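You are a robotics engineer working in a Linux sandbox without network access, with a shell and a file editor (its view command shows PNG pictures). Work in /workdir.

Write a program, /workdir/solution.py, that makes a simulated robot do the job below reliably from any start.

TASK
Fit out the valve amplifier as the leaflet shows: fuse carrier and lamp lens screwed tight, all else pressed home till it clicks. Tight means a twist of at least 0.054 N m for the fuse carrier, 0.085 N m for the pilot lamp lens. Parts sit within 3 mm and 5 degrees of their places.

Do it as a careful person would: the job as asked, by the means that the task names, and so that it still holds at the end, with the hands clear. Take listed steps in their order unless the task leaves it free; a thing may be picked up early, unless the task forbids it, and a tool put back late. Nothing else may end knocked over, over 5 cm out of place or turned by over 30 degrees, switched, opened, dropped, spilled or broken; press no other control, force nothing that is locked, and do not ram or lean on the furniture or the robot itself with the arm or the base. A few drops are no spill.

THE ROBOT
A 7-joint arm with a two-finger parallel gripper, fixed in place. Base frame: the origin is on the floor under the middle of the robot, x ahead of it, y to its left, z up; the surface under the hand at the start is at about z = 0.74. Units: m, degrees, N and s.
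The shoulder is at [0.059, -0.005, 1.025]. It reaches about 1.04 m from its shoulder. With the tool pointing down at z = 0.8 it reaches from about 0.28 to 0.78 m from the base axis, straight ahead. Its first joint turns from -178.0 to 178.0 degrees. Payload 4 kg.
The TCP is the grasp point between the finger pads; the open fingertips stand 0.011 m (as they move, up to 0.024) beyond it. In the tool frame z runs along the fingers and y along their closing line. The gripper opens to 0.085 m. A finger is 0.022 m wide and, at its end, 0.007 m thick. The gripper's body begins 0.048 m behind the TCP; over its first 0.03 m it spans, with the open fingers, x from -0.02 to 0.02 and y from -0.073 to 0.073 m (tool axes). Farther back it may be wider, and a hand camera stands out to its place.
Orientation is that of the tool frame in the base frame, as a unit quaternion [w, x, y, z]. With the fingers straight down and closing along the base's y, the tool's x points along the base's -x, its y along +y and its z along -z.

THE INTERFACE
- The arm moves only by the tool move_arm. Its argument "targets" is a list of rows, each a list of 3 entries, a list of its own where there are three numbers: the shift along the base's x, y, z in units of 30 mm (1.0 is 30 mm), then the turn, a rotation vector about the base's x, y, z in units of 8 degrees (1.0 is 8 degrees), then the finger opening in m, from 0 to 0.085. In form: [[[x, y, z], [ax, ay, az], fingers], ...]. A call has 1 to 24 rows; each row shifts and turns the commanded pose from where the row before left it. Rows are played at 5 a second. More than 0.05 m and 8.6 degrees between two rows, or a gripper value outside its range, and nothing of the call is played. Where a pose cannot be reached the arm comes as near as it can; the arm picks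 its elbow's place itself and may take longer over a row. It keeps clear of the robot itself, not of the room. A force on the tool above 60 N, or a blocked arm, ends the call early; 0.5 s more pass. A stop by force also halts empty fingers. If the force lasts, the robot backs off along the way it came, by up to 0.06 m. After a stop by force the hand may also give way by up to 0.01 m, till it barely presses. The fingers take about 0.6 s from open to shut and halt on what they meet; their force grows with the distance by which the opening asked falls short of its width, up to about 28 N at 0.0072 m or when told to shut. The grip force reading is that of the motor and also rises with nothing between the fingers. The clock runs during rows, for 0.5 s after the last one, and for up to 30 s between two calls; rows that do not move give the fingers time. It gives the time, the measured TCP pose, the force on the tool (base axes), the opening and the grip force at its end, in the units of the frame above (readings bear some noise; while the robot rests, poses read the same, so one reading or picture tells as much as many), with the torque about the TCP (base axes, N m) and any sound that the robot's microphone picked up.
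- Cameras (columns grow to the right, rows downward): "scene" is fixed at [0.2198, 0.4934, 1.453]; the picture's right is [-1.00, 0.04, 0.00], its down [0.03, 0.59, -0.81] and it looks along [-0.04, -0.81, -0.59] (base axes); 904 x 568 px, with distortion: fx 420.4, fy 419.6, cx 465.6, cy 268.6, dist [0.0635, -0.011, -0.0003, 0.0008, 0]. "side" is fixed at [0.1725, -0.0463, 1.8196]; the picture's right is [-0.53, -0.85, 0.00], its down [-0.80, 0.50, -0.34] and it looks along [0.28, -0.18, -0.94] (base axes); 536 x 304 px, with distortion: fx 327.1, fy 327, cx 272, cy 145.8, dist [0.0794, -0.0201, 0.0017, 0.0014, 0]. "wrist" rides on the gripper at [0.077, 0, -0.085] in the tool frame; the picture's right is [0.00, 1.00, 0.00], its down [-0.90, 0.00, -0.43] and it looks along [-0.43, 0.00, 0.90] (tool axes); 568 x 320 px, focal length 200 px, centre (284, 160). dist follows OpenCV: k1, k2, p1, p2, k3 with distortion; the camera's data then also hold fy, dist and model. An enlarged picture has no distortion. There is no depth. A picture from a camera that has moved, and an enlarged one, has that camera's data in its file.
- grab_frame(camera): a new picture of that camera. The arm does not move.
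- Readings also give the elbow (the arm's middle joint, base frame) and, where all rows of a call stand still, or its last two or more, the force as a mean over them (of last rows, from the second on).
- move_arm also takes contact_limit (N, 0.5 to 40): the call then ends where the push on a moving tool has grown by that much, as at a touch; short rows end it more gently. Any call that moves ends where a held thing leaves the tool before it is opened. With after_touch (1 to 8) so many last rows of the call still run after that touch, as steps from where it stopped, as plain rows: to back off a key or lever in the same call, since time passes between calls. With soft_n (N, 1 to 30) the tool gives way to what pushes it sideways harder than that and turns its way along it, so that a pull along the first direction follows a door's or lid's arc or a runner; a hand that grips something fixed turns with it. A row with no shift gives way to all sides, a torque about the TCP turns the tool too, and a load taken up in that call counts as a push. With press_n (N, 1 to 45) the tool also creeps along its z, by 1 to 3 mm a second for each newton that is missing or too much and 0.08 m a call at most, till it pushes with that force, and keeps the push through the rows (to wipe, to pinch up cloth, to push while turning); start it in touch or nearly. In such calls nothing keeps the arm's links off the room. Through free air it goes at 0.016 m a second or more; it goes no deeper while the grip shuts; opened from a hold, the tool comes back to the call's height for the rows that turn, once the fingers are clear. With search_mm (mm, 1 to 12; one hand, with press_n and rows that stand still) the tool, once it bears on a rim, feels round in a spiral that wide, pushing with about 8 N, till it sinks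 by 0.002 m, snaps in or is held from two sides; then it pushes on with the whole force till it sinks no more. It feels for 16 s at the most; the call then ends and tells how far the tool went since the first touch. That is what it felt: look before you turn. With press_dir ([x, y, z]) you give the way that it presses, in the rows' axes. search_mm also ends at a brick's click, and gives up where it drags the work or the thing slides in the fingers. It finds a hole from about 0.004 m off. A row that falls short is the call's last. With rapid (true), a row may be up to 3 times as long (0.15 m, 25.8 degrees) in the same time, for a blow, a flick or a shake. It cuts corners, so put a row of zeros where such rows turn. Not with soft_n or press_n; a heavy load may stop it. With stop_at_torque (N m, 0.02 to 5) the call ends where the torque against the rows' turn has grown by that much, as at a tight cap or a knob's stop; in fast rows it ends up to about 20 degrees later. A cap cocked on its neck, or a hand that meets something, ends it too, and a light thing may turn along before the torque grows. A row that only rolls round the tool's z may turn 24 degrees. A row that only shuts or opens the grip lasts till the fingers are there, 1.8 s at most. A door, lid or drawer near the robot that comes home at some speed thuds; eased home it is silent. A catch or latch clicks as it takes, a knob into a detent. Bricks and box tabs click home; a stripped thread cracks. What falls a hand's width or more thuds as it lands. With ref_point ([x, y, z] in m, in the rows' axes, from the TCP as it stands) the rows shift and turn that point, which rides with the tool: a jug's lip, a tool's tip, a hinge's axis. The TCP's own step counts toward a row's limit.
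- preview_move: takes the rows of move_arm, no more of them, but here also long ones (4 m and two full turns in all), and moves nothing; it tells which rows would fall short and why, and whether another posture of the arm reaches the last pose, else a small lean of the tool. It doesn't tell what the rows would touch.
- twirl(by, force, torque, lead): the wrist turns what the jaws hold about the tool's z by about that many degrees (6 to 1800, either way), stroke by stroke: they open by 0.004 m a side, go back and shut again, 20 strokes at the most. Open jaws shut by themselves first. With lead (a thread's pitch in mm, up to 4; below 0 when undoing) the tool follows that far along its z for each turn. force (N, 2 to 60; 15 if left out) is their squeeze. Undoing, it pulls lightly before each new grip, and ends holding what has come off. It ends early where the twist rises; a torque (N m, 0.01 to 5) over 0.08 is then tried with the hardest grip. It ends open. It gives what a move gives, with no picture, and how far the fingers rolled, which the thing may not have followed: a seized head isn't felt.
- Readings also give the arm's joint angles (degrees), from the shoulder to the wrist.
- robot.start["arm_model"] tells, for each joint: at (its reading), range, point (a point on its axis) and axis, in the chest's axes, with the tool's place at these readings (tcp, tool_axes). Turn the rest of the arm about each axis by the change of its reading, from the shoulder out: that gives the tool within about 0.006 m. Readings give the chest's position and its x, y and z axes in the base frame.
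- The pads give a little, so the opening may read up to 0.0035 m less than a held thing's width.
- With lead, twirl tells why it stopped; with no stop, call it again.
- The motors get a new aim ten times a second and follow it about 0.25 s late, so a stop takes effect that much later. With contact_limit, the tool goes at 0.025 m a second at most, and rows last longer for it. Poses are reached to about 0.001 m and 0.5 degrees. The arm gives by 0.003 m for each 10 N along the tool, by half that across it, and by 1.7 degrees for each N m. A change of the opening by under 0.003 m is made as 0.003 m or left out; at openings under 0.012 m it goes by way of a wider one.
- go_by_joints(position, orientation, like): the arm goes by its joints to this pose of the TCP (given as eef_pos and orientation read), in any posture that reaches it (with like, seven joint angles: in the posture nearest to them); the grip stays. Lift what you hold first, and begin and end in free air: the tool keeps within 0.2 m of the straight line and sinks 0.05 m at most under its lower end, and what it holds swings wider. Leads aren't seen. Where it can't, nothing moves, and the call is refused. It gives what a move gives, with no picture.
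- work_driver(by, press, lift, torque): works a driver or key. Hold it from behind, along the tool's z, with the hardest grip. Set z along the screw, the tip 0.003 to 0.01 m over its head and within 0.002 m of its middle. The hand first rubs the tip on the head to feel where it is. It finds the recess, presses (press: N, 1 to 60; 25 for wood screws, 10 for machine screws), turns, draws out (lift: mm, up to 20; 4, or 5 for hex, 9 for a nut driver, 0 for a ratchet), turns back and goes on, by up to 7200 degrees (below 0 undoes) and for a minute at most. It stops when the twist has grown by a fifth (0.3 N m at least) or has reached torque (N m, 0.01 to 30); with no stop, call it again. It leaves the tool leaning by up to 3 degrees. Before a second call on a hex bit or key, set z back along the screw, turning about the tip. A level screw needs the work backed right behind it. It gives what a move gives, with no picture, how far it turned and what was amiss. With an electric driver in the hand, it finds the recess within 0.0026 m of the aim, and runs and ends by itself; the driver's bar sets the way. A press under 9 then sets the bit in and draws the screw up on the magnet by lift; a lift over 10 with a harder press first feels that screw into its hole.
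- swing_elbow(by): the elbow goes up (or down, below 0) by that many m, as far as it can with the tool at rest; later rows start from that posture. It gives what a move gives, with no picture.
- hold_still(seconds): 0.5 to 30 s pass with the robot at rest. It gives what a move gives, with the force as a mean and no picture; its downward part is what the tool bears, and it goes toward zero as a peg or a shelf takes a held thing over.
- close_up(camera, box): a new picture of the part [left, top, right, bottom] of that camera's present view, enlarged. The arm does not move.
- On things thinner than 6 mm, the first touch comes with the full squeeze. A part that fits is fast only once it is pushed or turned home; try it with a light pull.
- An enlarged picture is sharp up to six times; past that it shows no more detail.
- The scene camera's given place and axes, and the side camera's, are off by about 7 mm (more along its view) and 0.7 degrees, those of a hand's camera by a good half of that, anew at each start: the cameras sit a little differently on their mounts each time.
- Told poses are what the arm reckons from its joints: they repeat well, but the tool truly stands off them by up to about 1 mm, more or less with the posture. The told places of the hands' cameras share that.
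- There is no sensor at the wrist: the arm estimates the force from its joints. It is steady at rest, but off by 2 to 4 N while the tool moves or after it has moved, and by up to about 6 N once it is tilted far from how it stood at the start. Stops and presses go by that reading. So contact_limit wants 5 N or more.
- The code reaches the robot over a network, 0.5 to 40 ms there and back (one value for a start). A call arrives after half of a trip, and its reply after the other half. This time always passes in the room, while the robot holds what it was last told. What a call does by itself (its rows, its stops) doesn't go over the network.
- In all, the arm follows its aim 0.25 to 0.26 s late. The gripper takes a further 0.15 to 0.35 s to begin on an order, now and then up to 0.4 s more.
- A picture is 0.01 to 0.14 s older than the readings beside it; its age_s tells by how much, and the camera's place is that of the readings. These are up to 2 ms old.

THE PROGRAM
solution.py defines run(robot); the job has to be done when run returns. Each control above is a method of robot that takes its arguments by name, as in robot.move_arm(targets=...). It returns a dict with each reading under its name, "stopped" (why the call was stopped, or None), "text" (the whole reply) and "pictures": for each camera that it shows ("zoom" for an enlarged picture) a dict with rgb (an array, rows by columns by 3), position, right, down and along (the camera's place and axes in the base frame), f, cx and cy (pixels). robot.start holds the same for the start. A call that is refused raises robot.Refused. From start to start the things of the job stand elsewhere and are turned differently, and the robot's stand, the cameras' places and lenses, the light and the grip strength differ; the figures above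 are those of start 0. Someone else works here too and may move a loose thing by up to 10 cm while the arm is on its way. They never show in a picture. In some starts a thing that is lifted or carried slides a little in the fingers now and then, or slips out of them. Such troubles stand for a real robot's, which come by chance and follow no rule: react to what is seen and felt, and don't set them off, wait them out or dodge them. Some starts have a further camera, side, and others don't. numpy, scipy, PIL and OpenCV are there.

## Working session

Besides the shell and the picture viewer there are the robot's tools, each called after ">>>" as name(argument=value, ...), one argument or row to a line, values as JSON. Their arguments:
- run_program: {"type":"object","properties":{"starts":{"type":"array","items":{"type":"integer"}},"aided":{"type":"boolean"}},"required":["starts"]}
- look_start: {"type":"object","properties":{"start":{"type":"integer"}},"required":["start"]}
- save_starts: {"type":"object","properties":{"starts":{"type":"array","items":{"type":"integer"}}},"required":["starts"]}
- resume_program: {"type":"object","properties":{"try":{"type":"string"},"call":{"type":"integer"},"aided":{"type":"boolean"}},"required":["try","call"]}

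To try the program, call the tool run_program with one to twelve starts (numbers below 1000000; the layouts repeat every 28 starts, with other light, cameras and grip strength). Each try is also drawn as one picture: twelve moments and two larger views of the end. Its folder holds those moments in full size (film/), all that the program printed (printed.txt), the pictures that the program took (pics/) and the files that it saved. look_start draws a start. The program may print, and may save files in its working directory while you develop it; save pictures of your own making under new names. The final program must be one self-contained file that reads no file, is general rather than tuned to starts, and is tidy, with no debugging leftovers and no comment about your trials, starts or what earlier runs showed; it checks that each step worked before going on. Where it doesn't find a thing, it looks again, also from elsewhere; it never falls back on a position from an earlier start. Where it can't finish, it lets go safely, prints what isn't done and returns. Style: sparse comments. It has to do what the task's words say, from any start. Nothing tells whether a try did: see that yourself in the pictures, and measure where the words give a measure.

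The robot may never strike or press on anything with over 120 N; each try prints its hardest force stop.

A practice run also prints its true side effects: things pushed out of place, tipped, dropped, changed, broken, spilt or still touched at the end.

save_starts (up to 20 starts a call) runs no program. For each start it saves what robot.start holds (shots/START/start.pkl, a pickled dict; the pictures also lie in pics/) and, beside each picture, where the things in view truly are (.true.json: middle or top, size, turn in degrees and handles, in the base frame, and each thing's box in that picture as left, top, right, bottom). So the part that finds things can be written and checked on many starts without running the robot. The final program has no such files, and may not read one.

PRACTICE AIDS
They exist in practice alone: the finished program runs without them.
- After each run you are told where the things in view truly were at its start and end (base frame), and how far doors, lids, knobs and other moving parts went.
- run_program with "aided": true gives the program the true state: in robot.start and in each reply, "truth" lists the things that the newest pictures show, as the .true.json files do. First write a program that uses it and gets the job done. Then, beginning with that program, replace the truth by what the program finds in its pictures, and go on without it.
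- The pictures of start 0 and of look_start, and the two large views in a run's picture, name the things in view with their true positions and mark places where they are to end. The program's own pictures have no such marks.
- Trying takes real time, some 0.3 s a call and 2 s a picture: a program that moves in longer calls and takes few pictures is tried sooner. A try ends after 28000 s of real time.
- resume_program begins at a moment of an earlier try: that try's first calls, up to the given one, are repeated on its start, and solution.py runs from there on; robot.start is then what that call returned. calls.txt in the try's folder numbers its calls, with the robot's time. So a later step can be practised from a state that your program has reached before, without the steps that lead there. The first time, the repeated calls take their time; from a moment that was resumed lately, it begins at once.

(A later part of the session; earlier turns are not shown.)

```bash
cd /workdir && cat src/c_world.py src/d_eyes.py src/d_move.py src/e_calib.py
```

```text
# ---------------------------------------------------------------- what is in the way


def tip_reach(opening):
    """How far the fingertips stand beyond the TCP."""
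    return np.sqrt(0.0575 ** 2 - (0.037 - (0.0854 - opening) / 2) ** 2) - 0.033


@functools.lru_cache(maxsize=None)
def hand_balls(opening):
    """The hand as balls (x, y, z, radius) in the tool frame."""
    h, t = opening / 2 / MM, tip_reach(opening) / MM
    knuckle = np.interp(h, [0, 10, 42.7], [58, 61, 64.4]), np.interp(h, [0, 10, 42.7], [-67.5, -71, -90])
    finger = [(x, h + 3.5, t - z, 3.5) for x in (-7.5, 0, 7.5) for z in (3.5, 9, 15, 21, 27, 34)]
    finger += [(x, h + y, t - 0.5, 0.5) for x in (-10.5, 0, 10.5) for y in (0.5, 6.5)]
    finger += [(x, h + 9, t - z, 5) for x in (-3, 3) for z in (11, 19, 27, 35)]
    finger += [(x, h + y, t - 49.5, 8) for x in (-7.5, 7.5) for y in (9, 17, 25)]
    finger += [(x, y, z, 8) for x in (-7, 7) for y, z in np.linspace((h + 26, t - 50), knuckle, 4)[1:]]
    finger += [(x, y, z, 7) for x in (-12.5, 12.5) for y, z in np.linspace((h + 8, t - 47), (13, -78), 4)[:3]]
    finger += [(x, 10, -59, 10) for x in (-9, 9)] + [(0, 24, -84, 20), (0, 46, -88, 15)]
    finger += [(60, 24, -150, 26), (82, 14, -102, 24)]
    body = [(0, 0, -110, 39), (0, 0, -135, 40), (-42, 0, -100, 19), (-42, 0, -116, 19), (52, 0, -112, 20)]
    body += [(0, 0, -z, 49) for z in (165, 200, 240, 275, 310)]
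    return np.array(finger + [(x, -y, z, r) for x, y, z, r in finger] + body) * MM


def drum_distance(points, middle, axis, half, radius):
    local = points - middle.astype(points.dtype)
    along = local @ axis.astype(points.dtype)
    a = np.abs(along) - half
    b = np.sqrt(np.maximum(np.einsum("...i,...i", local, local) - along ** 2, 0)) - radius
    return np.hypot(np.maximum(a, 0), np.maximum(b, 0)) + np.minimum(np.maximum(a, b), 0)


def box_distance(points, middle, half, axes):
    d = np.abs((points - middle.astype(points.dtype)) @ axes.astype(points.dtype)) - half.astype(points.dtype)
    outside = np.maximum(d, 0)
    depth = np.minimum(np.maximum(np.maximum(d[:, 0], d[:, 1]), d[:, 2]), 0)
    return np.sqrt(np.einsum("ij,ij->i", outside, outside)) + depth


def distance_to(parts, points):
    return np.min([drum_distance(points, *drum) for part in parts for drum in part.drums()]
                  or [np.ones(points.shape[:-1])], 0)


def box(ranges):
    low, high = np.reshape(ranges, (3, 2)).T * MM
    return (low + high) / 2, (high - low) / 2, np.eye(3)


UNSEEN = [box((-650, -150, -400, 400, 740, 855)), box((-700, 700, -400, 400, 740, 825))]  # where parts may stand


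class World:
    """Boxes and cylinders, with the distance to them."""

    def __init__(self):
        self.boxes = {name: box(ranges) for name, ranges in BLOCKS.items()}
        self.boxes["leaflet"] = np.array([0.015, 0.348, 0.810]), np.array([0.28, 0.175, 0.1]), turn(EX, 53.5)
        self.posts = [(np.array([x, y, DECK / MM]) * MM, UP, top * MM - DECK, radius * MM) for x, y, radius, top in POSTS]
        self.unseen = UNSEEN
        self.fitted, self.loose, self.heaps = [], [], []

    def distance(self, points, reach=0.08, without=None, loose=True):
        """Distance from points to all that lies within reach of them."""
        flat = points.reshape(-1, 3).astype(np.float32)
        nearest = np.full(len(flat), reach, np.float32)
        if not len(flat):
            return nearest.reshape(points.shape[:-1])
        columns = np.ascontiguousarray(flat.T)
        low, high = columns.min(1), columns.max(1)
        parts = self.fitted + self.loose * loose
        drums = self.posts + self.heaps * loose + [drum for part in parts if part is not without for drum in part.drums()]
        solids = [(box_distance, b, np.abs(b[2]) @ b[1]) for b in [*self.boxes.values()] + self.unseen * loose]
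        solids += [(drum_distance, d, np.abs(d[1]) * d[2] + d[3]) for d in drums]
        for measure, solid, span in solids:
            first, last = solid[0] - span - reach, solid[0] + span + reach
            if (first < high).all() and (last > low).all():
                near = np.flatnonzero((columns[2] < last[2]) & (columns[0] > first[0]) & (columns[0] < last[0])
                                      & (columns[1] > first[1]) & (columns[1] < last[1]))
                nearest[near] = np.minimum(nearest[near], measure(flat[near], *solid))
        return nearest.reshape(points.shape[:-1])

    def clearance(self, p, r, balls, **options):
        """The least gap between the balls, riding with the tool, and the world, for each pose."""
        points = p[..., None, :] + balls[:, :3] @ np.swapaxes(r, -1, -2)
        return (self.distance(points, **options) - balls[:, 3]).min(-1)


# ---------------------------------------------------------------- cameras


class View:
    """A picture with its camera's place and axes in the bench frame."""

    def __init__(self, picture, arm, mount=None):
        self.picture, self.rgb = picture, picture["rgb"]
        self.focal = np.array([picture["f"], picture.get("fy", picture["f"])])
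        self.centre = np.array([picture["cx"], picture["cy"]]) - 0.5
        self.dist = picture.get("dist")
        self.place(arm.origin, arm.axes, np.zeros(6) if mount is None else mount)

    def place(self, origin, bench_axes, mount):
        u, _, v = np.linalg.svd(np.array([self.picture[k] for k in ("right", "down", "along")]).T)
        told = u @ v
        self.at = (self.picture["position"] + told @ mount[:3] - origin) @ bench_axes
        self.axes = bench_axes.T @ told @ Rotation.from_rotvec(mount[3:]).as_matrix()
        return self

    def soft(self):
        return cv2.GaussianBlur(np.sqrt(self.rgb.astype(np.float32) + 2), (0, 0), 0.9)

    def project(self, points):
        local = (points - self.at) @ self.axes
        xy = local[..., :2] / np.maximum(local[..., 2:], 1e-3)
        if self.dist is not None:
            k1, k2, p1, p2, k3 = self.dist
            x, y = xy[..., 0], xy[..., 1]
            rr = np.minimum(x * x + y * y, 3.0)
            gain = 1 + rr * (k1 + rr * (k2 + rr * k3))
            xy = np.stack([x * gain + 2 * p1 * x * y + p2 * (rr + 2 * x * x),
                           y * gain + p1 * (rr + 2 * y * y) + 2 * p2 * x * y], -1)
        return xy * self.focal + self.centre

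    def rays(self, pixels):
        xy = (np.asarray(pixels, float) - self.centre) / self.focal
        if self.dist is not None:
            xy = cv2.undistortPoints(xy.reshape(-1, 1, 2), np.eye(3), np.asarray(self.dist)).reshape(xy.shape)
        return np.concatenate([xy, np.ones(xy.shape[:-1] + (1,))], -1) @ self.axes.T

    def on_level(self, pixels, z):
        rays = self.rays(pixels)
        return self.at + rays * (z - self.at[2]) / np.minimum(rays[..., 2:], -1e-3)

    def inside(self, pixels, border=0):
        h, w = self.rgb.shape[:2]
        u, v = pixels[..., 0], pixels[..., 1]
        return (u >= border) & (u <= w - 1 - border) & (v >= border) & (v <= h - 1 - border)

    def flatten(self, image, middle, half, step):
        """The picture as a map of the level plane through middle; rows run along y."""
        xs, ys = (np.arange(-round(h / step), round(h / step) + 1) * step for h in half)
        grid = np.stack([*np.meshgrid(xs, ys), np.zeros((len(ys), len(xs)))], -1) + middle
        uv = self.project(grid).astype(np.float32)
        return cv2.remap(image, uv[..., 0], uv[..., 1], cv2.INTER_LINEAR), self.inside(uv)


class Eyes:
    """Takes pictures, and knows how the hand camera truly sits."""

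    def __init__(self, mover):
        self.mover, self.arm = mover, mover.arm
        arm = self.arm
        self.mount = np.zeros(6)
        self.wide = arm.robot.start["pictures"]["wrist"]
        self.size = np.array(self.wide["rgb"].shape[1::-1])
        self.told = View(self.wide, arm, self.mount)
        self.told = (self.told.at - arm.p) @ arm.r, arm.r.T @ self.told.axes

    @property
    def in_tool(self):
        at, axes = self.told
        return at + axes @ self.mount[:3], axes @ Rotation.from_rotvec(self.mount[3:]).as_matrix()

    def pose_for(self, point, distance, azimuth, lean, above=0.0, aside=0.0):
        """A tool pose that shows the point so many degrees above and beside the picture's middle."""
        at, axes = self.in_tool
        r = hand_axes(azimuth, lean)
        sight = unit(np.stack([np.tan(np.radians(aside)), -np.tan(np.radians(above)), np.ones_like(above)], -1))
        offset = at + np.asarray(distance)[..., None] * sight @ axes.T
        return point - (r @ offset[..., None])[..., 0], r

    def go_and_see(self, point, toward, distance, span, part=None):
        """A picture of the point from as near to the direction toward as the arm can come."""
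        arm, mover = self.arm, self.mover
        wide = span > 0.8 * distance
        grid = np.meshgrid([1, 1.25, 1.6], np.arange(-30, 211, 15), np.arange(-30, 71, 10),
                           [16] if wide else [8, 22], [0] if wide else [-25, 0, 25])
        far, azimuth, lean, above, aside = (g.ravel().astype(float) for g in grid)
        p, r = self.pose_for(point, far * distance, azimuth, lean, above, aside)
        q, room = arm.kin.inverse(p, r)
        sight = unit(p + r @ self.in_tool[0] - point)
        cost = (angle_between(sight, toward) + 25 * (far - 1) + 0.1 * np.abs(aside)
                + 0.06 * np.abs(q - arm.q).max(-1) + 0.04 * np.abs(q[:, 4:] * [1, 0, 1]).max(-1))
        order = np.argsort(cost + 1e3 * (room <= 0))[:min(400, (room > 0).sum())]
        if part is not None:
            path = point + sight[order, None] * np.arange(part.kind.radius + 0.004, 0.12, 0.006)[:, None]
            cost[order] += 40 * (mover.world.distance(path, reach=0.01, without=part).min(1) < 0.005)
            order = order[np.argsort(cost[order])]
        for i in order[mover.gaps(p[order], r[order], q[order], mover.balls) > BERTH + 5 * MM][:8]:
            if mover.travel(p[i], r[i], rest=2):
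                return self.wrist(point, span)
        raise Unreachable("no place to look from")

    def wrist(self, point=None, span=None):
        """A picture from the hand; with a point, enlarged so that it shows a ball of that span there."""
        arm = self.arm
        if point is None:
            picture = arm.ask("grab_frame", camera="wrist")["pictures"]["wrist"]
        else:
            at, axes = self.in_tool
            local = ((point - arm.p) @ arm.r - at) @ axes
            focal = self.wide["f"]
            stretch = np.linalg.norm(local) / local[2]
            zoom = np.clip(self.size[1] * local[2] / (focal * span * stretch), 1.01, 6)
            half = self.size / 2 / zoom
            middle = np.clip(local[:2] / local[2] * focal + self.size / 2, half, self.size - half)
            box = np.r_[middle - half, middle + half]
            picture = arm.ask("close_up", camera="wrist", box=box.tolist())["pictures"]["zoom"]
        view = View(picture, arm, self.mount)
        view.hand = arm.p + arm.offset, arm.r, arm.width
        return view

    def fixed(self, camera):
        return View(self.arm.ask("grab_frame", camera=camera)["pictures"][camera], self.arm)


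# ---------------------------------------------------------------- getting about

BERTH, LEAST_GAP = 0.022, 1.2 * MM


def body_balls(opening, load=None):
    hand = hand_balls(round(float(np.clip(opening, 0, FULL_OPEN)), 3))
    if load is None:
        return hand
    skin = load.skin(0.008)
    return np.vstack([hand, np.c_[skin, np.zeros(len(skin))]])


class Mover:
    """Takes the hand and its load from pose to pose, clear of the world."""

    def __init__(self, arm, world):
        self.arm, self.world = arm, world

    @property
    def balls(self):
        return body_balls(self.arm.width, self.arm.load)

    def gaps(self, p, r, q, balls, without=None):
        forearm = np.linspace(p - WRIST_TO_TCP * r[..., 2], self.arm.kin.elbow(q), 6, axis=-2)
        return np.minimum(self.world.clearance(p, r, balls, without=without),
                          self.world.distance(forearm).min(-1) - 0.05)

    def stations(self, p, r, q, balls, without=None):
        """Places in the open that a straight move from this pose reaches, as (cost, place, joint angles)."""
        inward = unit((self.arm.kin.shoulder - p) * [1, 1, 0])
        lifts = np.arange(0, 0.211, 0.0075)
        rs = np.broadcast_to(r, (len(lifts), 3, 3))
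        best = {}
        for extra, way in enumerate((UP, UP + 0.35 * inward, UP - r[:, 2], UP + 0.8 * inward, UP - 0.5 * inward)):
            line = p + lifts[:, None] * unit(way)
            qs, room = self.arm.kin.inverse(line, rs, q[4])
            gaps = self.gaps(line, rs, qs, balls, without)
            narrowest = np.minimum.accumulate(gaps)
            jumps = np.r_[0, np.maximum.accumulate(np.abs(np.diff(qs, axis=0)).max(1))]
            free = ((gaps >= BERTH) & (narrowest >= min(gaps[0] - 0.3 * MM, LEAST_GAP)) & (jumps < 20)
                    & (np.minimum.accumulate(room) >= min(room[0] - 1, 0)))
            costs = lifts + 0.004 * extra + 20 * (min(gaps[0], BERTH) - np.minimum(narrowest, BERTH))
            for i in (0, 4, 8, 13, 20, 28):
                if free[i] and costs[i] < best.get(i, [np.inf])[0]:
                    best[i] = costs[i], line[i], q + qs[i] - qs[0]
            if len(best) == 6:
                break
        return list(best.values())

    def sweep(self, corners):
        qs = np.vstack([np.linspace(a, b, int(np.abs(b - a).max() / 2.5) + 3) for a, b in itertools.pairwise(corners)])
        return (*self.arm.kin.forward(qs), qs)

    def detours(self, start, goal):
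        """Joint angles to pass on the way: none at first, then ever higher ones."""
        kin = self.arm.kin
        turned, between = kin.forward((start[2] + goal[2]) / 2)[1], (start[1] + goal[1]) / 2
        arches = [kin.inverse(between + arch * UP, turned, (start[2][4] + goal[2][4]) / 2) for arch in (0.08, 0.2)]
        aloft = np.array([0, 15, 0, 80, 0, 80, 0]) + (start[2] + goal[2]) / 2 * [1, 0, 0, 0, 0, 0, 1]
        return [[], *([q] if room > 0 else None for q, room in arches), [aloft]]

    def route(self, p, r):
        arm, balls = self.arm, self.balls
        rises = (self.stations(arm.p, arm.r, arm.q, balls)
                 or self.stations(arm.p, arm.r, arm.kin.inverse(arm.p, arm.r)[0], balls))
        drops = self.stations(p, r, arm.kin.inverse(p, r)[0], balls)
        pairs = sorted(itertools.product(rises, drops), key=lambda pair: pair[0][0] + pair[1][0])
        for ways in zip(*(self.detours(*pair) for pair in pairs)):
            for ((_, p0, q0), (_, p1, q1)), way in zip(pairs, ways):
                if way is None:
                    continue
                ps, rs, qs = self.sweep([q0, *way, q1])
                if all(self.gaps(ps[::n], rs[::n], qs[::n], balls).min() >= BERTH - 0.003 for n in (4, 1)):
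                    ps += np.linspace(p0 - ps[0], p1 - ps[-1], len(ps))
                    return [([(p0, arm.r)], 0.03), ([*zip(ps[1:-1], rs[1:-1]), (p1, r)], 0.045), ([(p, r)], 0.03)]
        return None

    def travel(self, p, r, rest=1):
        """Goes to the pose; False if there is no free way."""
        arm = self.arm
        for _ in range(3):
            if abs(arm.q[2]) > 20:
                arm.call("swing_elbow", by=0.15)
            arm.sync()
            legs = self.route(p, r)
            if legs is None:
                return False
            ended = arm.follow(legs, rest=rest)
            if ended and ended != "out of reach":
                raise Trouble("the arm was held up: " + ended)
            arm.sync()
            if np.linalg.norm(arm.p - p) < 0.003 and np.linalg.norm(rotvec(arm.r @ r.T)) < 2:
                return True
        return False


# ---------------------------------------------------------------- finding the chassis


CALIBRATION_VIEWS = ((-0.02, -0.07, 90, 30, 0.28), (-0.18, -0.03, 60, 40, 0.30), (0.12, -0.09, -10, -10, 0.23),
                     (0.10, -0.08, 120, -10, 0.24), (0.21, -0.10, 130, 45, 0.30), (0.03, -0.17, 170, 45, 0.28),
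                     (-0.24, -0.14, 190, -10, 0.23))


def redness(rgb):
    rgb = rgb.astype(np.float32) + 4
    r, g, b = np.moveaxis(rgb, -1, 0)
    return (r > 1.3 * g) & (r - g > 15) & (np.abs(g - b) < 0.33 * (r - g))


def greenness(rgb):
    r, g, b = np.moveaxis(rgb.astype(np.float32) + 4, -1, 0)
    return (g > 1.12 * r) & (g > 1.02 * b)


def woodiness(rgb):
    r, g, b = np.moveaxis(rgb.astype(np.float32) + 4, -1, 0)
    return (r > 1.05 * g) & (r < 1.5 * g) & (g > 1.18 * b) & (r > 70)


def rough_bench(views, shoulder):
    """Middle and turn of the red chassis on its wooden board; the views are in the base frame."""
    step, middle = 0.005, np.array([shoulder[0] + 0.3, shoulder[1], 0])
    red, wood = 0, 0
    for view in views:
        half = (0.7, 0.9)
        red = red + view.flatten(redness(view.rgb).astype(np.float32), middle + UP * DECK, half, step)[0]
        wood = wood + view.flatten(woodiness(view.rgb).astype(np.float32), middle + UP * BOARD, half, step)[0]
    grid = np.stack(np.meshgrid(*[np.arange(-90, 91) * step] * 2), -1)
    best = (0, None, None)
    for yaw in range(-90, 90, 2):
        x, y = np.abs(grid @ turn(UP, yaw)[:2, :2]).transpose(2, 0, 1)
        top = (x < DECK_HALF[0]) & (y < DECK_HALF[1])
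        rim = (x < DECK_HALF[0] + 0.03) & (y < DECK_HALF[1] + 0.03) & ~top
        board = (x > 0.23) & (x < 0.41) & (y < 0.12)
        score = (cv2.filter2D(red, -1, (top - 0.5 * rim).astype(np.float32) / top.sum(), borderType=0)
                 + cv2.filter2D(wood, -1, 0.4 * board.astype(np.float32) / board.sum(), borderType=0))
        j, i = np.unravel_index(score.argmax(), score.shape)
        if score[j, i] > best[0]:
            best = score[j, i], middle + np.array([i - score.shape[1] // 2, j - score.shape[0] // 2, 0]) * step, yaw
    score, origin, yaw = best
    if score < 0.35:
        return None
    return origin, yaw if heading(yaw + 90) @ (origin - shoulder) > 0 else wrap(yaw + 180)


def dial_pattern(step):
    x, y = np.meshgrid(*[np.arange(-round(0.02 / step), round(0.02 / step) + 1) * step] * 2)
    pattern = np.zeros(x.shape, np.float32)
    for a in np.radians(np.linspace(-45, 225, 11)):
        along, across = x * np.cos(a) + y * np.sin(a) - 0.0154, y * np.cos(a) - x * np.sin(a)
        pattern += np.exp(-(along / 0.0019) ** 4 - (across / 0.0007) ** 2)
    return pattern, (np.abs(np.hypot(x, y) - 0.0155) < 0.0035).astype(np.float32)


def fine_marks(view, middle, half, step):
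    """Thin bright marks on the plane through middle."""
    flat, seen = view.flatten(view.rgb[..., 1].astype(np.float32), middle, half, step)
    size = int(0.003 / step) | 1
    flat = cv2.GaussianBlur(flat, (0, 0), 0.8)
    return np.minimum(cv2.morphologyEx(flat, cv2.MORPH_TOPHAT, np.ones((size, size), np.uint8)), 90) * seen


def peak(score):
    j, i = np.unravel_index(score.argmax(), score.shape)
    spot = np.array([i, j], float)
    if 0 < i < score.shape[1] - 1 and 0 < j < score.shape[0] - 1:
        for k, (a, b, c) in enumerate((score[j, i - 1:i + 2], score[j - 1:j + 2, i])):
            spot[k] += (a - c) / (2 * (a - 2 * b + c) - 1e-9)
    return spot - (np.array(score.shape[::-1]) - 1) / 2, score[j, i]


def find_dials(view, reach):
    """Pairs of a dial's place and its pixel, for the dials that the view shows whole."""
    step, found = 0.0002, []
    pattern, ring = dial_pattern(step)
    for dial in DIALS:
        if not view.inside(view.project(dial + 0.018 * heading(np.arange(0, 360, 45)))).all():
            continue
        marks = fine_marks(view, dial, (0.02 + reach,) * 2, step)
        spot, score = peak(np.nan_to_num(cv2.matchTemplate(marks, pattern, cv2.TM_CCOEFF_NORMED, mask=ring),
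                                         posinf=0, neginf=0))
        if score > 0.7:
            found.append((dial, view.project(dial + np.r_[spot * step, 0])))
    return found


def fit_mount(arm, eyes, sightings):
    """Fits the bench frame and the hand camera's mount to the dials seen; gives the misfit."""
    def misfit(x):
        errors = [x[4:7] / 0.005 * 0.1, x[7:] / 0.007 * 0.1, [x[2] / 0.001 * 0.1]]
        for view, dials in sightings:
            view.place(x[:3], turn(UP, np.degrees(x[3])), x[4:])
            errors += [(view.on_level(pixel, DECK) - dial)[:2] / MM for dial, pixel in dials]
        return np.concatenate(errors)

    fit = least_squares(misfit, np.r_[arm.origin, np.radians(arm.yaw), eyes.mount], x_scale=0.001,
                        loss="soft_l1", f_scale=0.3)
    arm.set_bench(fit.x[:3], np.degrees(fit.x[3]))
    eyes.mount = fit.x[4:]
    return np.sqrt(np.mean(misfit(fit.x)[7:] ** 2)) * MM


def locate_bench(arm, eyes):
    """Finds the chassis, then calibrates the hand camera on its dials."""
    def look_from_above(origin, yaw):
        arm.set_bench(origin, yaw)
        pose = eyes.pose_for(np.array([0, -0.03, DECK]), 0.36, 90, 25, above=8)
        arm.by_joints(*pose)
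        arm.call("hold_still", seconds=0.5)
        arm.set_bench(np.zeros(3), 0.0)
        return eyes.wrist()

    views = [View(picture, arm) for picture in arm.robot.start["pictures"].values()]
    for attempt in range(5):
        arm.set_bench(np.zeros(3), 0.0)
        guess = rough_bench(views, arm.kin.shoulder)
        if guess is None:
            side = (0, 45, -45, 0, 0)[attempt]
            guess = arm.kin.shoulder * [1, 1, 0] + 0.55 * heading(side), side - 90
        above = look_from_above(*guess)
        views += [above, eyes.fixed("scene")]
        guess = rough_bench([above], arm.kin.shoulder)
        if guess is None:
            continue
        arm.set_bench(*guess)
        if calibrate(arm, eyes):
            return
    raise Trouble("the chassis was not found")


def calibrate(arm, eyes):
    sightings, error, eyes.mount = [], np.inf, np.zeros(6)
    for x, y, azimuth, lean, distance in CALIBRATION_VIEWS:
        pose = eyes.pose_for(np.array([x, y, DECK]), distance, azimuth, lean, above=12)
        if arm.kin.inverse(*pose)[1] < -4 or not eyes.mover.travel(*pose, rest=3):
            continue
        for middle in (DIALS[:3].mean(0), DIALS[2:].mean(0)):
            view = eyes.wrist(middle, 0.10 if azimuth == 90 else 0.13)
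            sightings.append((view, find_dials(view, 0.02)))
        if sum(len(dials) for _, dials in sightings) < 3:
            return False
        error = fit_mount(arm, eyes, sightings)
    return sum(len(dials) for _, dials in sightings) >= 16 and error < 0.5 * MM
```

```bash
cd /workdir && cat src/f_colour.py src/g_fit.py
```

```text
# ---------------------------------------------------------------- telling parts from what is behind them

MAT, WOOD, RED = 1, 2, 3
SURFACES = {"table": MAT, "board": WOOD, "rack": WOOD, "handle block": WOOD, "bulb block": WOOD, "chassis": RED}
PLAIN_LIGHT = {MAT: (4.15, 4.40, 4.165), WOOD: (5.09, 4.92, 4.56)}  # log of red, green and blue


def step_up(x, middle, width):
    return np.clip((x - middle) / width + 0.5, 0, 1)


def backdrop(view, world):
    """Which fixed surface each pixel would show, how far off it is, and whether it is level."""
    h, w = view.rgb.shape[:2]
    rays = view.rays(np.stack(np.meshgrid(np.arange(0.5, w, 2), np.arange(0.5, h, 2)), -1)).astype(np.float32)
    depth = np.full(rays.shape[:2], 3, np.float32)
    surface, level = np.zeros((2, *depth.shape), np.uint8)
    for name, (middle, half, axes) in world.boxes.items():
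        eye, slope = (view.at - middle) @ axes, 1 / (rays @ axes.astype(np.float32) + 1e-9)
        a, b = slope * (-half - eye).astype(np.float32), slope * (half - eye).astype(np.float32)
        entries, exits = cv2.split(np.minimum(a, b)), cv2.split(np.maximum(a, b))
        near, far = functools.reduce(np.maximum, entries), functools.reduce(np.minimum, exits)
        hit = (near < far) & (near > 0) & (near < depth)
        depth[hit], surface[hit], level[hit] = near[hit], SURFACES.get(name, 0), (near == entries[2])[hit]
    return [cv2.resize(image, (w, h), interpolation=cv2.INTER_NEAREST) for image in (surface, depth, level)]


def hand_mask(view):
    p, r, width = view.hand
    balls = body_balls(width)
    points = p + balls[:, :3] @ r.T
    depth = (points - view.at) @ view.axes[:, 2]
    mask = np.zeros(view.rgb.shape[:2], np.uint8)
    for pixel, radius, z in zip(view.project(points), balls[:, 3], depth):
        if z > 0.035 and radius < 0.012:
            cv2.circle(mask, np.round(pixel).astype(int), int((radius + 0.002) * 1.15 * view.focal[0] / z), 1, -1)
    return mask > 0


def log_colour(view):
    return np.log(cv2.GaussianBlur(view.rgb.astype(np.float32), (0, 0), 0.9) + 3)


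def colour_cast(views, world):
    offsets = []
    for view in views:
        surface, colour = backdrop(view, world)[0], log_colour(view)
        offsets += [np.median(colour[surface == kind], 0) - plain for kind, plain in PLAIN_LIGHT.items()
                    if (surface == kind).mean() > 0.08]
    return np.median(offsets, 0).astype(np.float32)


def local_mean(image, weight, radius):
    small = [cv2.resize(x, None, fx=0.125, fy=0.125, interpolation=cv2.INTER_AREA) for x in (image * weight, weight)]
    total, count = (cv2.GaussianBlur(x, (0, 0), radius / 8) for x in small)
    return cv2.resize(total / (count + 1e-3), image.shape[::-1])


def sort_pixels(view, world, cast):
    """Maps of how much each pixel looks like a loose thing and like each finish."""
    view.cast = cast
    r, g, b = cv2.split(log_colour(view) - cast)
    warm, blue = r - g, b - g
    surface, view.depth, level = backdrop(view, world)
    scale = view.focal[0] / np.median(view.depth[surface > 0] if surface.any() else view.depth)
    slack = np.ones((2 * int(0.003 * scale) + 1,) * 2, np.uint8)
    looks = {MAT: step_up(-warm, 0.13, 0.09) * step_up(-blue, 0.10, 0.10) * step_up(g, 2.9, 0.6),
             WOOD: step_up(-blue - 0.1 * np.maximum(4.6 - g, 0), 0.26, 0.1) * step_up(warm, 0.08, 0.08)
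             * step_up(-warm, -0.38, 0.1) * step_up(blue, -0.97, 0.2) * step_up(g, 3.2, 0.5),
             RED: step_up(warm, 0.28, 0.15) * step_up(blue + np.maximum(3.9 - g, 0), -0.45, 0.15)}
    too_dark = np.zeros_like(g)
    for kind, darkest_shadow in ((RED, 0.8), (MAT, 0.62), (WOOD, 0.62)):
        top = cv2.erode(((surface == kind) & level).astype(np.uint8), slack).astype(np.float32)
        too_dark += top * step_up(local_mean(g, top * looks[kind], 0.015 * scale) - g, darkest_shadow, 0.3)
    sheen = top * step_up(g, 4.8, 0.2)
    for channel, tolerance in ((blue, 0.07), (g, 0.10)):
        sheen = sheen * step_up(-np.abs(channel - local_mean(channel, top, 0.015 * scale)), -tolerance, 0.04)
    bare = np.max([looks[kind] * cv2.dilate((surface == kind).astype(np.uint8), slack) for kind in looks], 0)
    loose = 1 - np.maximum(bare * (1 - too_dark), cv2.erode(sheen, np.ones((3, 3))))
    grey = step_up(-np.hypot(warm - 0.02, blue + 0.08), -0.32, 0.15)
    dark = np.max([step_up(-g, -4.5, 0.5) * grey, step_up(-np.maximum(r, b), -3.5, 0.4), too_dark * bare], 0)
    pale = step_up(g, 4.45, 0.6) * grey
    orange = np.maximum(step_up(warm, 0.3, 0.12) * step_up(-blue, 0.4, 0.2), step_up(-blue, 0.9, 0.3)) * (1 - dark)
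    _, patches, stats, _ = cv2.connectedComponentsWithStats((orange * loose > 0.3).astype(np.uint8))
    orange[(stats[:, cv2.CC_STAT_AREA] > (0.05 * scale) ** 2)[patches]] = 0
    view.hidden = hand_mask(view)
    known = (cv2.erode((surface > 0).astype(np.uint8), slack) > 0) & ~view.hidden
    view.room = (view.depth + np.float32(0.003)) * known
    view.maps = np.dstack([loose, dark * loose, pale * loose, orange * loose]).astype(np.float32)
    return view
# ---------------------------------------------------------------- fitting a part's shape to pictures


@functools.lru_cache(maxsize=None)
def samples(kind, count=260):
    """Points spread over a part and over a halo round it, with normals, in the part's frame."""
    edges = np.r_[0, np.cumsum(kind.sides)]
    fine = np.linspace(0, edges[-1], 2000, endpoint=False)
    area = np.cumsum(np.interp(fine, edges, kind.radii))
    s = np.interp((np.arange(count) + 0.5) / count * area[-1], area, fine)
    side = np.searchsorted(edges, s) - 1
    finishes = np.array(kind.finishes)[side]
    radius = np.interp(s, edges, kind.radii) * np.where(finishes == "glass", 0.5, 1)
    around = heading(np.arange(count) * 137.508)
    points = radius[:, None] * around + np.interp(s, edges, kind.heights)[:, None] * UP
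    normals = kind.normals[side, :1] * around + kind.normals[side, 1:] * UP

    corners = np.c_[kind.radii, kind.heights]
    slopes = np.radians(np.r_[np.linspace(-85, -15, 30), np.zeros(60), np.linspace(15, 85, 30)])
    outward = np.c_[np.cos(slopes), np.sin(slopes)]
    base = corners[(outward @ corners.T).argmax(1)]
    base[30:90, 1] = np.linspace(0, kind.length, 60)
    base[30:90, 0] = np.max([kind.radius_at(base[30:90, 1] + d * MM) for d in (-2, 0, 2)], 0)
    base += 2.5 * MM * outward
    halo = base[:, :1] * around[:120] + base[:, 1:] * UP
    halo_normals = outward[:, :1] * around[:120] + outward[:, 1:] * UP
    return (np.c_[np.vstack([points, halo]), np.ones(count + 120)].T.astype(np.float32),
            np.vstack([normals, halo_normals]).T.astype(np.float32),
            np.array([FINISHES[name] for name in finishes], np.float32), finishes == kind.mark)


def region_score(kind, middle, axis, views):
    """How well the colours in the views agree with the part at each of these poses, from -1 to 1."""
    points, normals, finish, marked = samples(kind)
    n = len(finish)
    frame, foot = frame_along(axis), middle - axis * kind.length / 2
    rising = frame[:, 2].astype(np.float32) @ normals[:, :n]
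    total, weight, mark, mark_weight = np.zeros((4, len(middle)))
    for view in views:
        some = np.flatnonzero(view.inside(view.project(middle), -5))
        if not len(some):
            continue
        lens = np.array([[view.focal[0], 0, view.centre[0]], [0, view.focal[1], view.centre[1]], [0, 0, 1]])
        pose = np.concatenate([frame[some], (foot[some] - view.at)[..., None]], -1)
        u, v, z = np.moveaxis((lens @ view.axes.T @ pose).astype(np.float32) @ points, 1, 0)
        u, v = u / z, v / z
        seen = cv2.remap(view.room, u, v, cv2.INTER_NEAREST) > z
        maps = cv2.remap(view.maps, u, v, cv2.INTER_LINEAR)
        sight = unit(view.at - middle[some]).astype(np.float32)
        facing = (sight[:, None] @ frame[some].astype(np.float32))[:, 0] @ normals
        area = np.maximum(facing[:, :n], 0)
        mirrors_ground = 2 * area * rising[some] < sight[:, 2:] - 0.25
        area *= 1 - finish[:, 5] * mirrors_ground
        rim = np.maximum(1 - np.abs(facing[:, n:]) / 0.35, 0) * seen[:, n:]
        area *= seen[:, :n] / (area.sum(1, keepdims=True) + 1e-6)
        value = area * (finish[:, 0] + np.einsum("hnc,nc->hn", maps[:, :n], finish[:, 1:5]))
        share = area.sum(1)
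        total[some] += value.sum(1) - 0.8 * share * (rim * maps[:, n:, 0]).sum(1) / (rim.sum(1) + 0.5)
        weight[some] += np.sqrt(share)
        mark[some] += value @ marked
        mark_weight[some] += area @ marked
    return 0.7 * total / np.maximum(weight + 0.3, 2.0) + 0.3 * mark / (mark_weight + 0.4 * marked.mean())


def holes_for(kind):
    """Where the foot of such a part is when it stands in something, and how much higher it may be."""
    return ([(part.foot, 0) for part in HOLDERS if part.kind is kind]
            + [(seat.home.foot, seat.rim - seat.home.foot[2]) for seat in SEATS if seat.home.kind is kind])


def rest_gaps(kind, middle, axis, world, spacing=0.007):
    """How far the part at each pose hovers over the bench, on its lower and its higher side, and sinks in."""
    heights = np.r_[kind.heights[1:-1], np.arange(spacing, kind.length - MM, spacing)]
    radii = np.r_[kind.radii[1:-1], kind.radius_at(heights[len(kind.radii) - 2:])]
    down = unit(axis * axis[:, 2:] - UP + 1e-4 * EX)
    rings = np.stack([down, -down, np.cross(axis, down), np.cross(down, axis)], 1)
    spokes = (heights - kind.length / 2)[:, None, None] * axis[:, None, None] + radii[:, None, None] * rings[:, None]
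    gaps = world.distance(middle[:, None, None] + spokes, reach=0.012, loose=False).reshape(len(middle), -1)
    ahead = (spokes * unit(axis * [1, 1, 0] + 1e-4 * EX)[:, None, None]).sum(-1).reshape(gaps.shape)
    sides = np.array([np.where(sign * ahead > -0.1 * kind.length, gaps, 0.012).min(1) for sign in (-1, 1)])
    low_end = middle - axis * np.sign(axis[:, 2:]) * kind.length / 2
    for hole, play in holes_for(kind):
        upright = (np.abs(axis[:, 2]) if play and kind is SMALL else axis[:, 2]) > 0.95
        held = upright & (np.linalg.norm(low_end[:, :2] - hole[:2], axis=1) < 0.005)
        rise = low_end[held, 2] - hole[2]
        sides[:, held] = rise - rise.clip(0, play)
    return np.maximum(sides.min(0), 0), np.maximum(sides.max(0), 0), np.maximum(-sides.min(0), 0)


def climb(score, middle, axis, shift, tilt, rounds, tries=24):
    """Improves several poses at once by trying others near them."""
    chance = np.random.default_rng(0)
    rows = np.arange(len(middle))
    for k in range(rounds):
        scale = 0.2 ** (k / (rounds - 1)) * chance.choice([0, 0.5, 1, 1], (len(middle), tries, 2))
        scale[:, 0] = 0
        middles = middle[:, None] + shift * scale[..., :1] * chance.normal(size=(len(middle), tries, 3))
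        axes = unit(axis[:, None] + np.radians(tilt) * scale[..., 1:] * chance.normal(size=middles.shape))
        scores = score(middles.reshape(-1, 3), axes.reshape(-1, 3)).reshape(-1, tries)
        best = scores.argmax(1)
        middle, axis, scores = middles[rows, best], axes[rows, best], scores[rows, best]
    return middle, axis, scores


def resting_score(kind, views, world):
    def score(middle, axis):
        hover, teeter, sink = (np.clip(gap / MM - 0.5, 0, None) for gap in rest_gaps(kind, middle, axis, world))
        misfit = 0.02 * np.minimum(hover, 8) + 0.012 * np.minimum(teeter, 5) + 0.04 * sink
        return region_score(kind, middle, axis, views) - misfit
    return score


def visible_edges(part, view, spacing):
    """Points and tangents of the part's contour and rims as the view sees them."""
    kind, frame = part.kind, part.frame
    eye = (view.at - part.foot) @ frame
    points, tangents = [], []
    for i, (radial, axial) in enumerate(kind.normals):
        if radial > 0.3 and kind.finishes[i] != "pins":
            count = max(1, round(kind.sides[i] / spacing))
            t = (np.arange(count) + 0.5) / count
            r, h = (x[i] + t * (x[i + 1] - x[i]) for x in (kind.radii, kind.heights))
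            cosine = (r - axial * (eye[2] - h) / radial) / max(np.hypot(*eye[:2]), 1e-6)
            r, h, cosine = (x[np.abs(cosine) < 1] for x in (r, h, cosine))
            for sign in (-1, 1):
                out = heading(bearing(eye) + sign * np.degrees(np.arccos(cosine)))
                points.append(r[:, None] * out + h[:, None] * UP)
                tangents.append(radial * UP - axial * out)
    rims = [(h * MM, r * MM, None) for h, r in kind.rings]
    rims += [(kind.heights[i], kind.radii[i], i) for i in range(1, len(kind.sides)) if kind.grips]
    for h, r, i in rims:
        count = round(2 * np.pi * r / spacing)
        out = heading(np.arange(count) * 360 / count)
        ring = r * out + h * UP
        sight = unit(eye - ring)
        if i is None:
            shown = np.arange(count) % 2 == 0
        else:
            before, after = ((sight * (radial * out + axial * UP)).sum(1) for radial, axial in kind.normals[i - 1:i + 1])
            sharp = kind.normals[i - 1] @ kind.normals[i] < 0.75 or kind.finishes[i - 1] != kind.finishes[i]
            shown = (np.maximum(before, after) > 0) & (sharp | (np.minimum(before, after) < 0))
            shown &= not kind.finishes[i - 1] == kind.finishes[i] == "pins"
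        points.append(ring[shown])
        tangents.append(np.cross(UP, out)[shown])
    points, tangents = (np.vstack([np.zeros((0, 3)), *x]) for x in (points, tangents))
    path = points[:, None] + unit(eye - points)[:, None] * np.arange(0.002, kind.length, 0.002)[:, None]
    side = np.clip(np.searchsorted(kind.heights, path[..., 2]) - 1, 0, len(kind.sides) - 1)
    solid = np.array([{"glass": 0.5, "pins": 0.4}.get(name, 1.0) for name in kind.finishes])[side]
    within = np.hypot(path[..., 0], path[..., 1]) < solid * kind.radius_at(path[..., 2]) - 0.4 * MM
    free = ~(within & (path[..., 2] > 0) & (path[..., 2] < kind.length - MM)).any(1)
    return part.foot + points[free] @ frame.T, tangents[free] @ frame.T


def edge_profiles(part, view, moves, offsets, others):
    """For each edge point, the edge strength across it, and how far each move shifts it that way."""
    points, tangents = map(np.vstack, zip(*[visible_edges(piece, view, 0.0016) for piece in part.pieces()]))
    pixels = view.project(points)
    depth = (points - view.at) @ view.axes[:, 2]
    shown = view.inside(pixels, 4)
    column, row = np.round(pixels[shown]).astype(int).T
    shown[shown] = (view.depth[row, column] > depth[shown] - 0.004) & ~view.hidden[row, column]
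    path = points[:, None] + unit(view.at - points)[:, None] * np.arange(0.004, 0.1, 0.005)[:, None]
    shown &= distance_to(others, path).min(1) > -MM
    if shown.sum() < 5:
        return np.zeros((0, len(offsets))), np.zeros((0, len(moves)))
    points, tangents, pixels = points[shown], tangents[shown], pixels[shown]
    scale = (view.focal[0] / depth[shown])[:, None]
    along = unit(view.project(points + 1e-4 * tangents) - pixels)
    across = along[:, ::-1] * [1, -1]
    strip = 0
    for step in np.linspace(-0.6, 0.6, 5) * MM:
        grid = (pixels + step * scale * along)[:, None] + offsets[:, None] * (scale * across)[:, None]
        strip = strip + cv2.remap(view.soft, *cv2.split(grid.astype(np.float32)), cv2.INTER_CUBIC,
                                  borderMode=cv2.BORDER_REPLICATE) / 5
    slope = np.gradient(strip, axis=1) / ((offsets[1] - offsets[0]) * scale[..., None])
    strength = np.linalg.norm(slope, axis=-1) + np.linalg.norm(slope - slope.mean(-1, keepdims=True), axis=-1)
    strength /= ndimage.maximum_filter1d(strength, 15, axis=1) + 0.25
    shifts = [view.project(points + 1e-3 * (shift + np.cross(spin, points - part.middle))) - pixels
              for shift, spin in moves]
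    return strength, np.stack([(d * across).sum(1) for d in shifts], 1) / scale * 1e3


def snap_to_edges(part, views, shifts=np.eye(3), spins=None, reach=2.0, others=()):
    """The part moved, along these shifts and about these axes, till its edges lie on those seen."""
    chance = np.random.default_rng(0)
    offsets = np.arange(-60, 61) * 0.1 * MM
    lever = max(part.kind.length * 0.4, part.kind.radius)
    others = [other for other in others if other is not part and np.linalg.norm(other.middle - part.middle) < 0.16]
    for spread in (reach / 2, 0.25):
        axes = part.frame.T[:3 if part.kind is HANDLE else 2] if spins is None else spins
        moves = [(shift * MM, np.zeros(3)) for shift in shifts] + [(np.zeros(3), a * MM / lever) for a in axes]
        strength, effect = map(np.vstack, zip(*[edge_profiles(part, v, moves, offsets, others) for v in views]))
        if len(strength) < 12:
            return replace(part, score=0.0)
        best, rows = np.zeros(len(moves)), np.arange(len(strength))
        for size in np.geomspace(spread, 0.04, 12):
            smooth = ndimage.gaussian_filter1d(strength, max(size * 3, 0.5), axis=1)
            trials = best + size * chance.normal(size=(400, len(moves)))
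            place = np.clip((trials @ effect.T - offsets[0]) / (offsets[1] - offsets[0]) + 0.5, 0, len(offsets) - 1)
            scores = smooth[rows, place.astype(int)].mean(1)
            best = trials[np.argsort(-scores)[:12]].mean(0)
        part = part.moved(*np.tensordot(best, np.array(moves), 1))
    return replace(part, score=scores.max() - strength.mean())


def colours_at(view, points):
    """The log colours that the view shows at a grid of points; None where the bench hides them."""
    u, v = cv2.split(view.project(points).astype(np.float32))
    shown = cv2.remap(view.room, u, v, cv2.INTER_NEAREST) > (points - view.at) @ view.axes[:, 2]
    return cv2.remap(log_colour(view), u, v, cv2.INTER_LINEAR) - view.cast if shown.mean() > 0.7 else None


def closed_on_top(shield, views):
    """How plainly the closed end, a ring that mirrors the mat round a hole, is at the top and not at the foot."""
    total = 0
    rings = np.array([4, 7, 9, 10.5])[:, None, None] * MM * heading(np.arange(0, 360, 10)) @ shield.frame.T
    for sign, end in ((1, shield.at(shield.kind.length)), (-1, shield.foot)):
        view = max(views, key=lambda view: sign * unit(view.at - end) @ shield.axis)
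        colours = colours_at(view, end + rings)
        if sign * unit(view.at - end) @ shield.axis > 0.2 and colours is not None:
            step, face = np.median(colours[1] - colours[0], 0), np.vstack(colours[1:])
            green = max(np.median(face[:, 1] - face[:, 0]) - 0.03, 0)
            closed = step.mean() + 3.5 * step.std() + 4 * green - 0.5 * face.mean(1).std() - 0.2
            total += sign * 0.7 * np.clip(closed, -0.3, 0.4)
    return total


def pins_at_foot(valve, views):
    """How plainly the fine stripes of the pins are at the foot and not at the top."""
    total, heights = 0, np.arange(1, 5.6, 0.5) * MM
    for sign, end in ((1, valve.at(heights)), (-1, valve.at(valve.kind.length - heights))):
        stripes = []
        for view in views:
            across = np.arange(-5.5, 5.6, 0.25)[:, None] * MM * unit(np.cross(valve.axis, view.at - valve.middle))
            colours = colours_at(view, end[:, None] + across)
            if colours is not None:
                light = colours.mean((0, 2))
                stripes.append(np.median(np.abs(light[4:] + light[:-4] - 2 * light[2:-2])))
        if stripes:
            total += sign * 2 * np.clip(np.mean(stripes) - 0.09, -0.05, 0.1)
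    return total


END_TESTS = {SHIELD: closed_on_top, SMALL: pins_at_foot}
```

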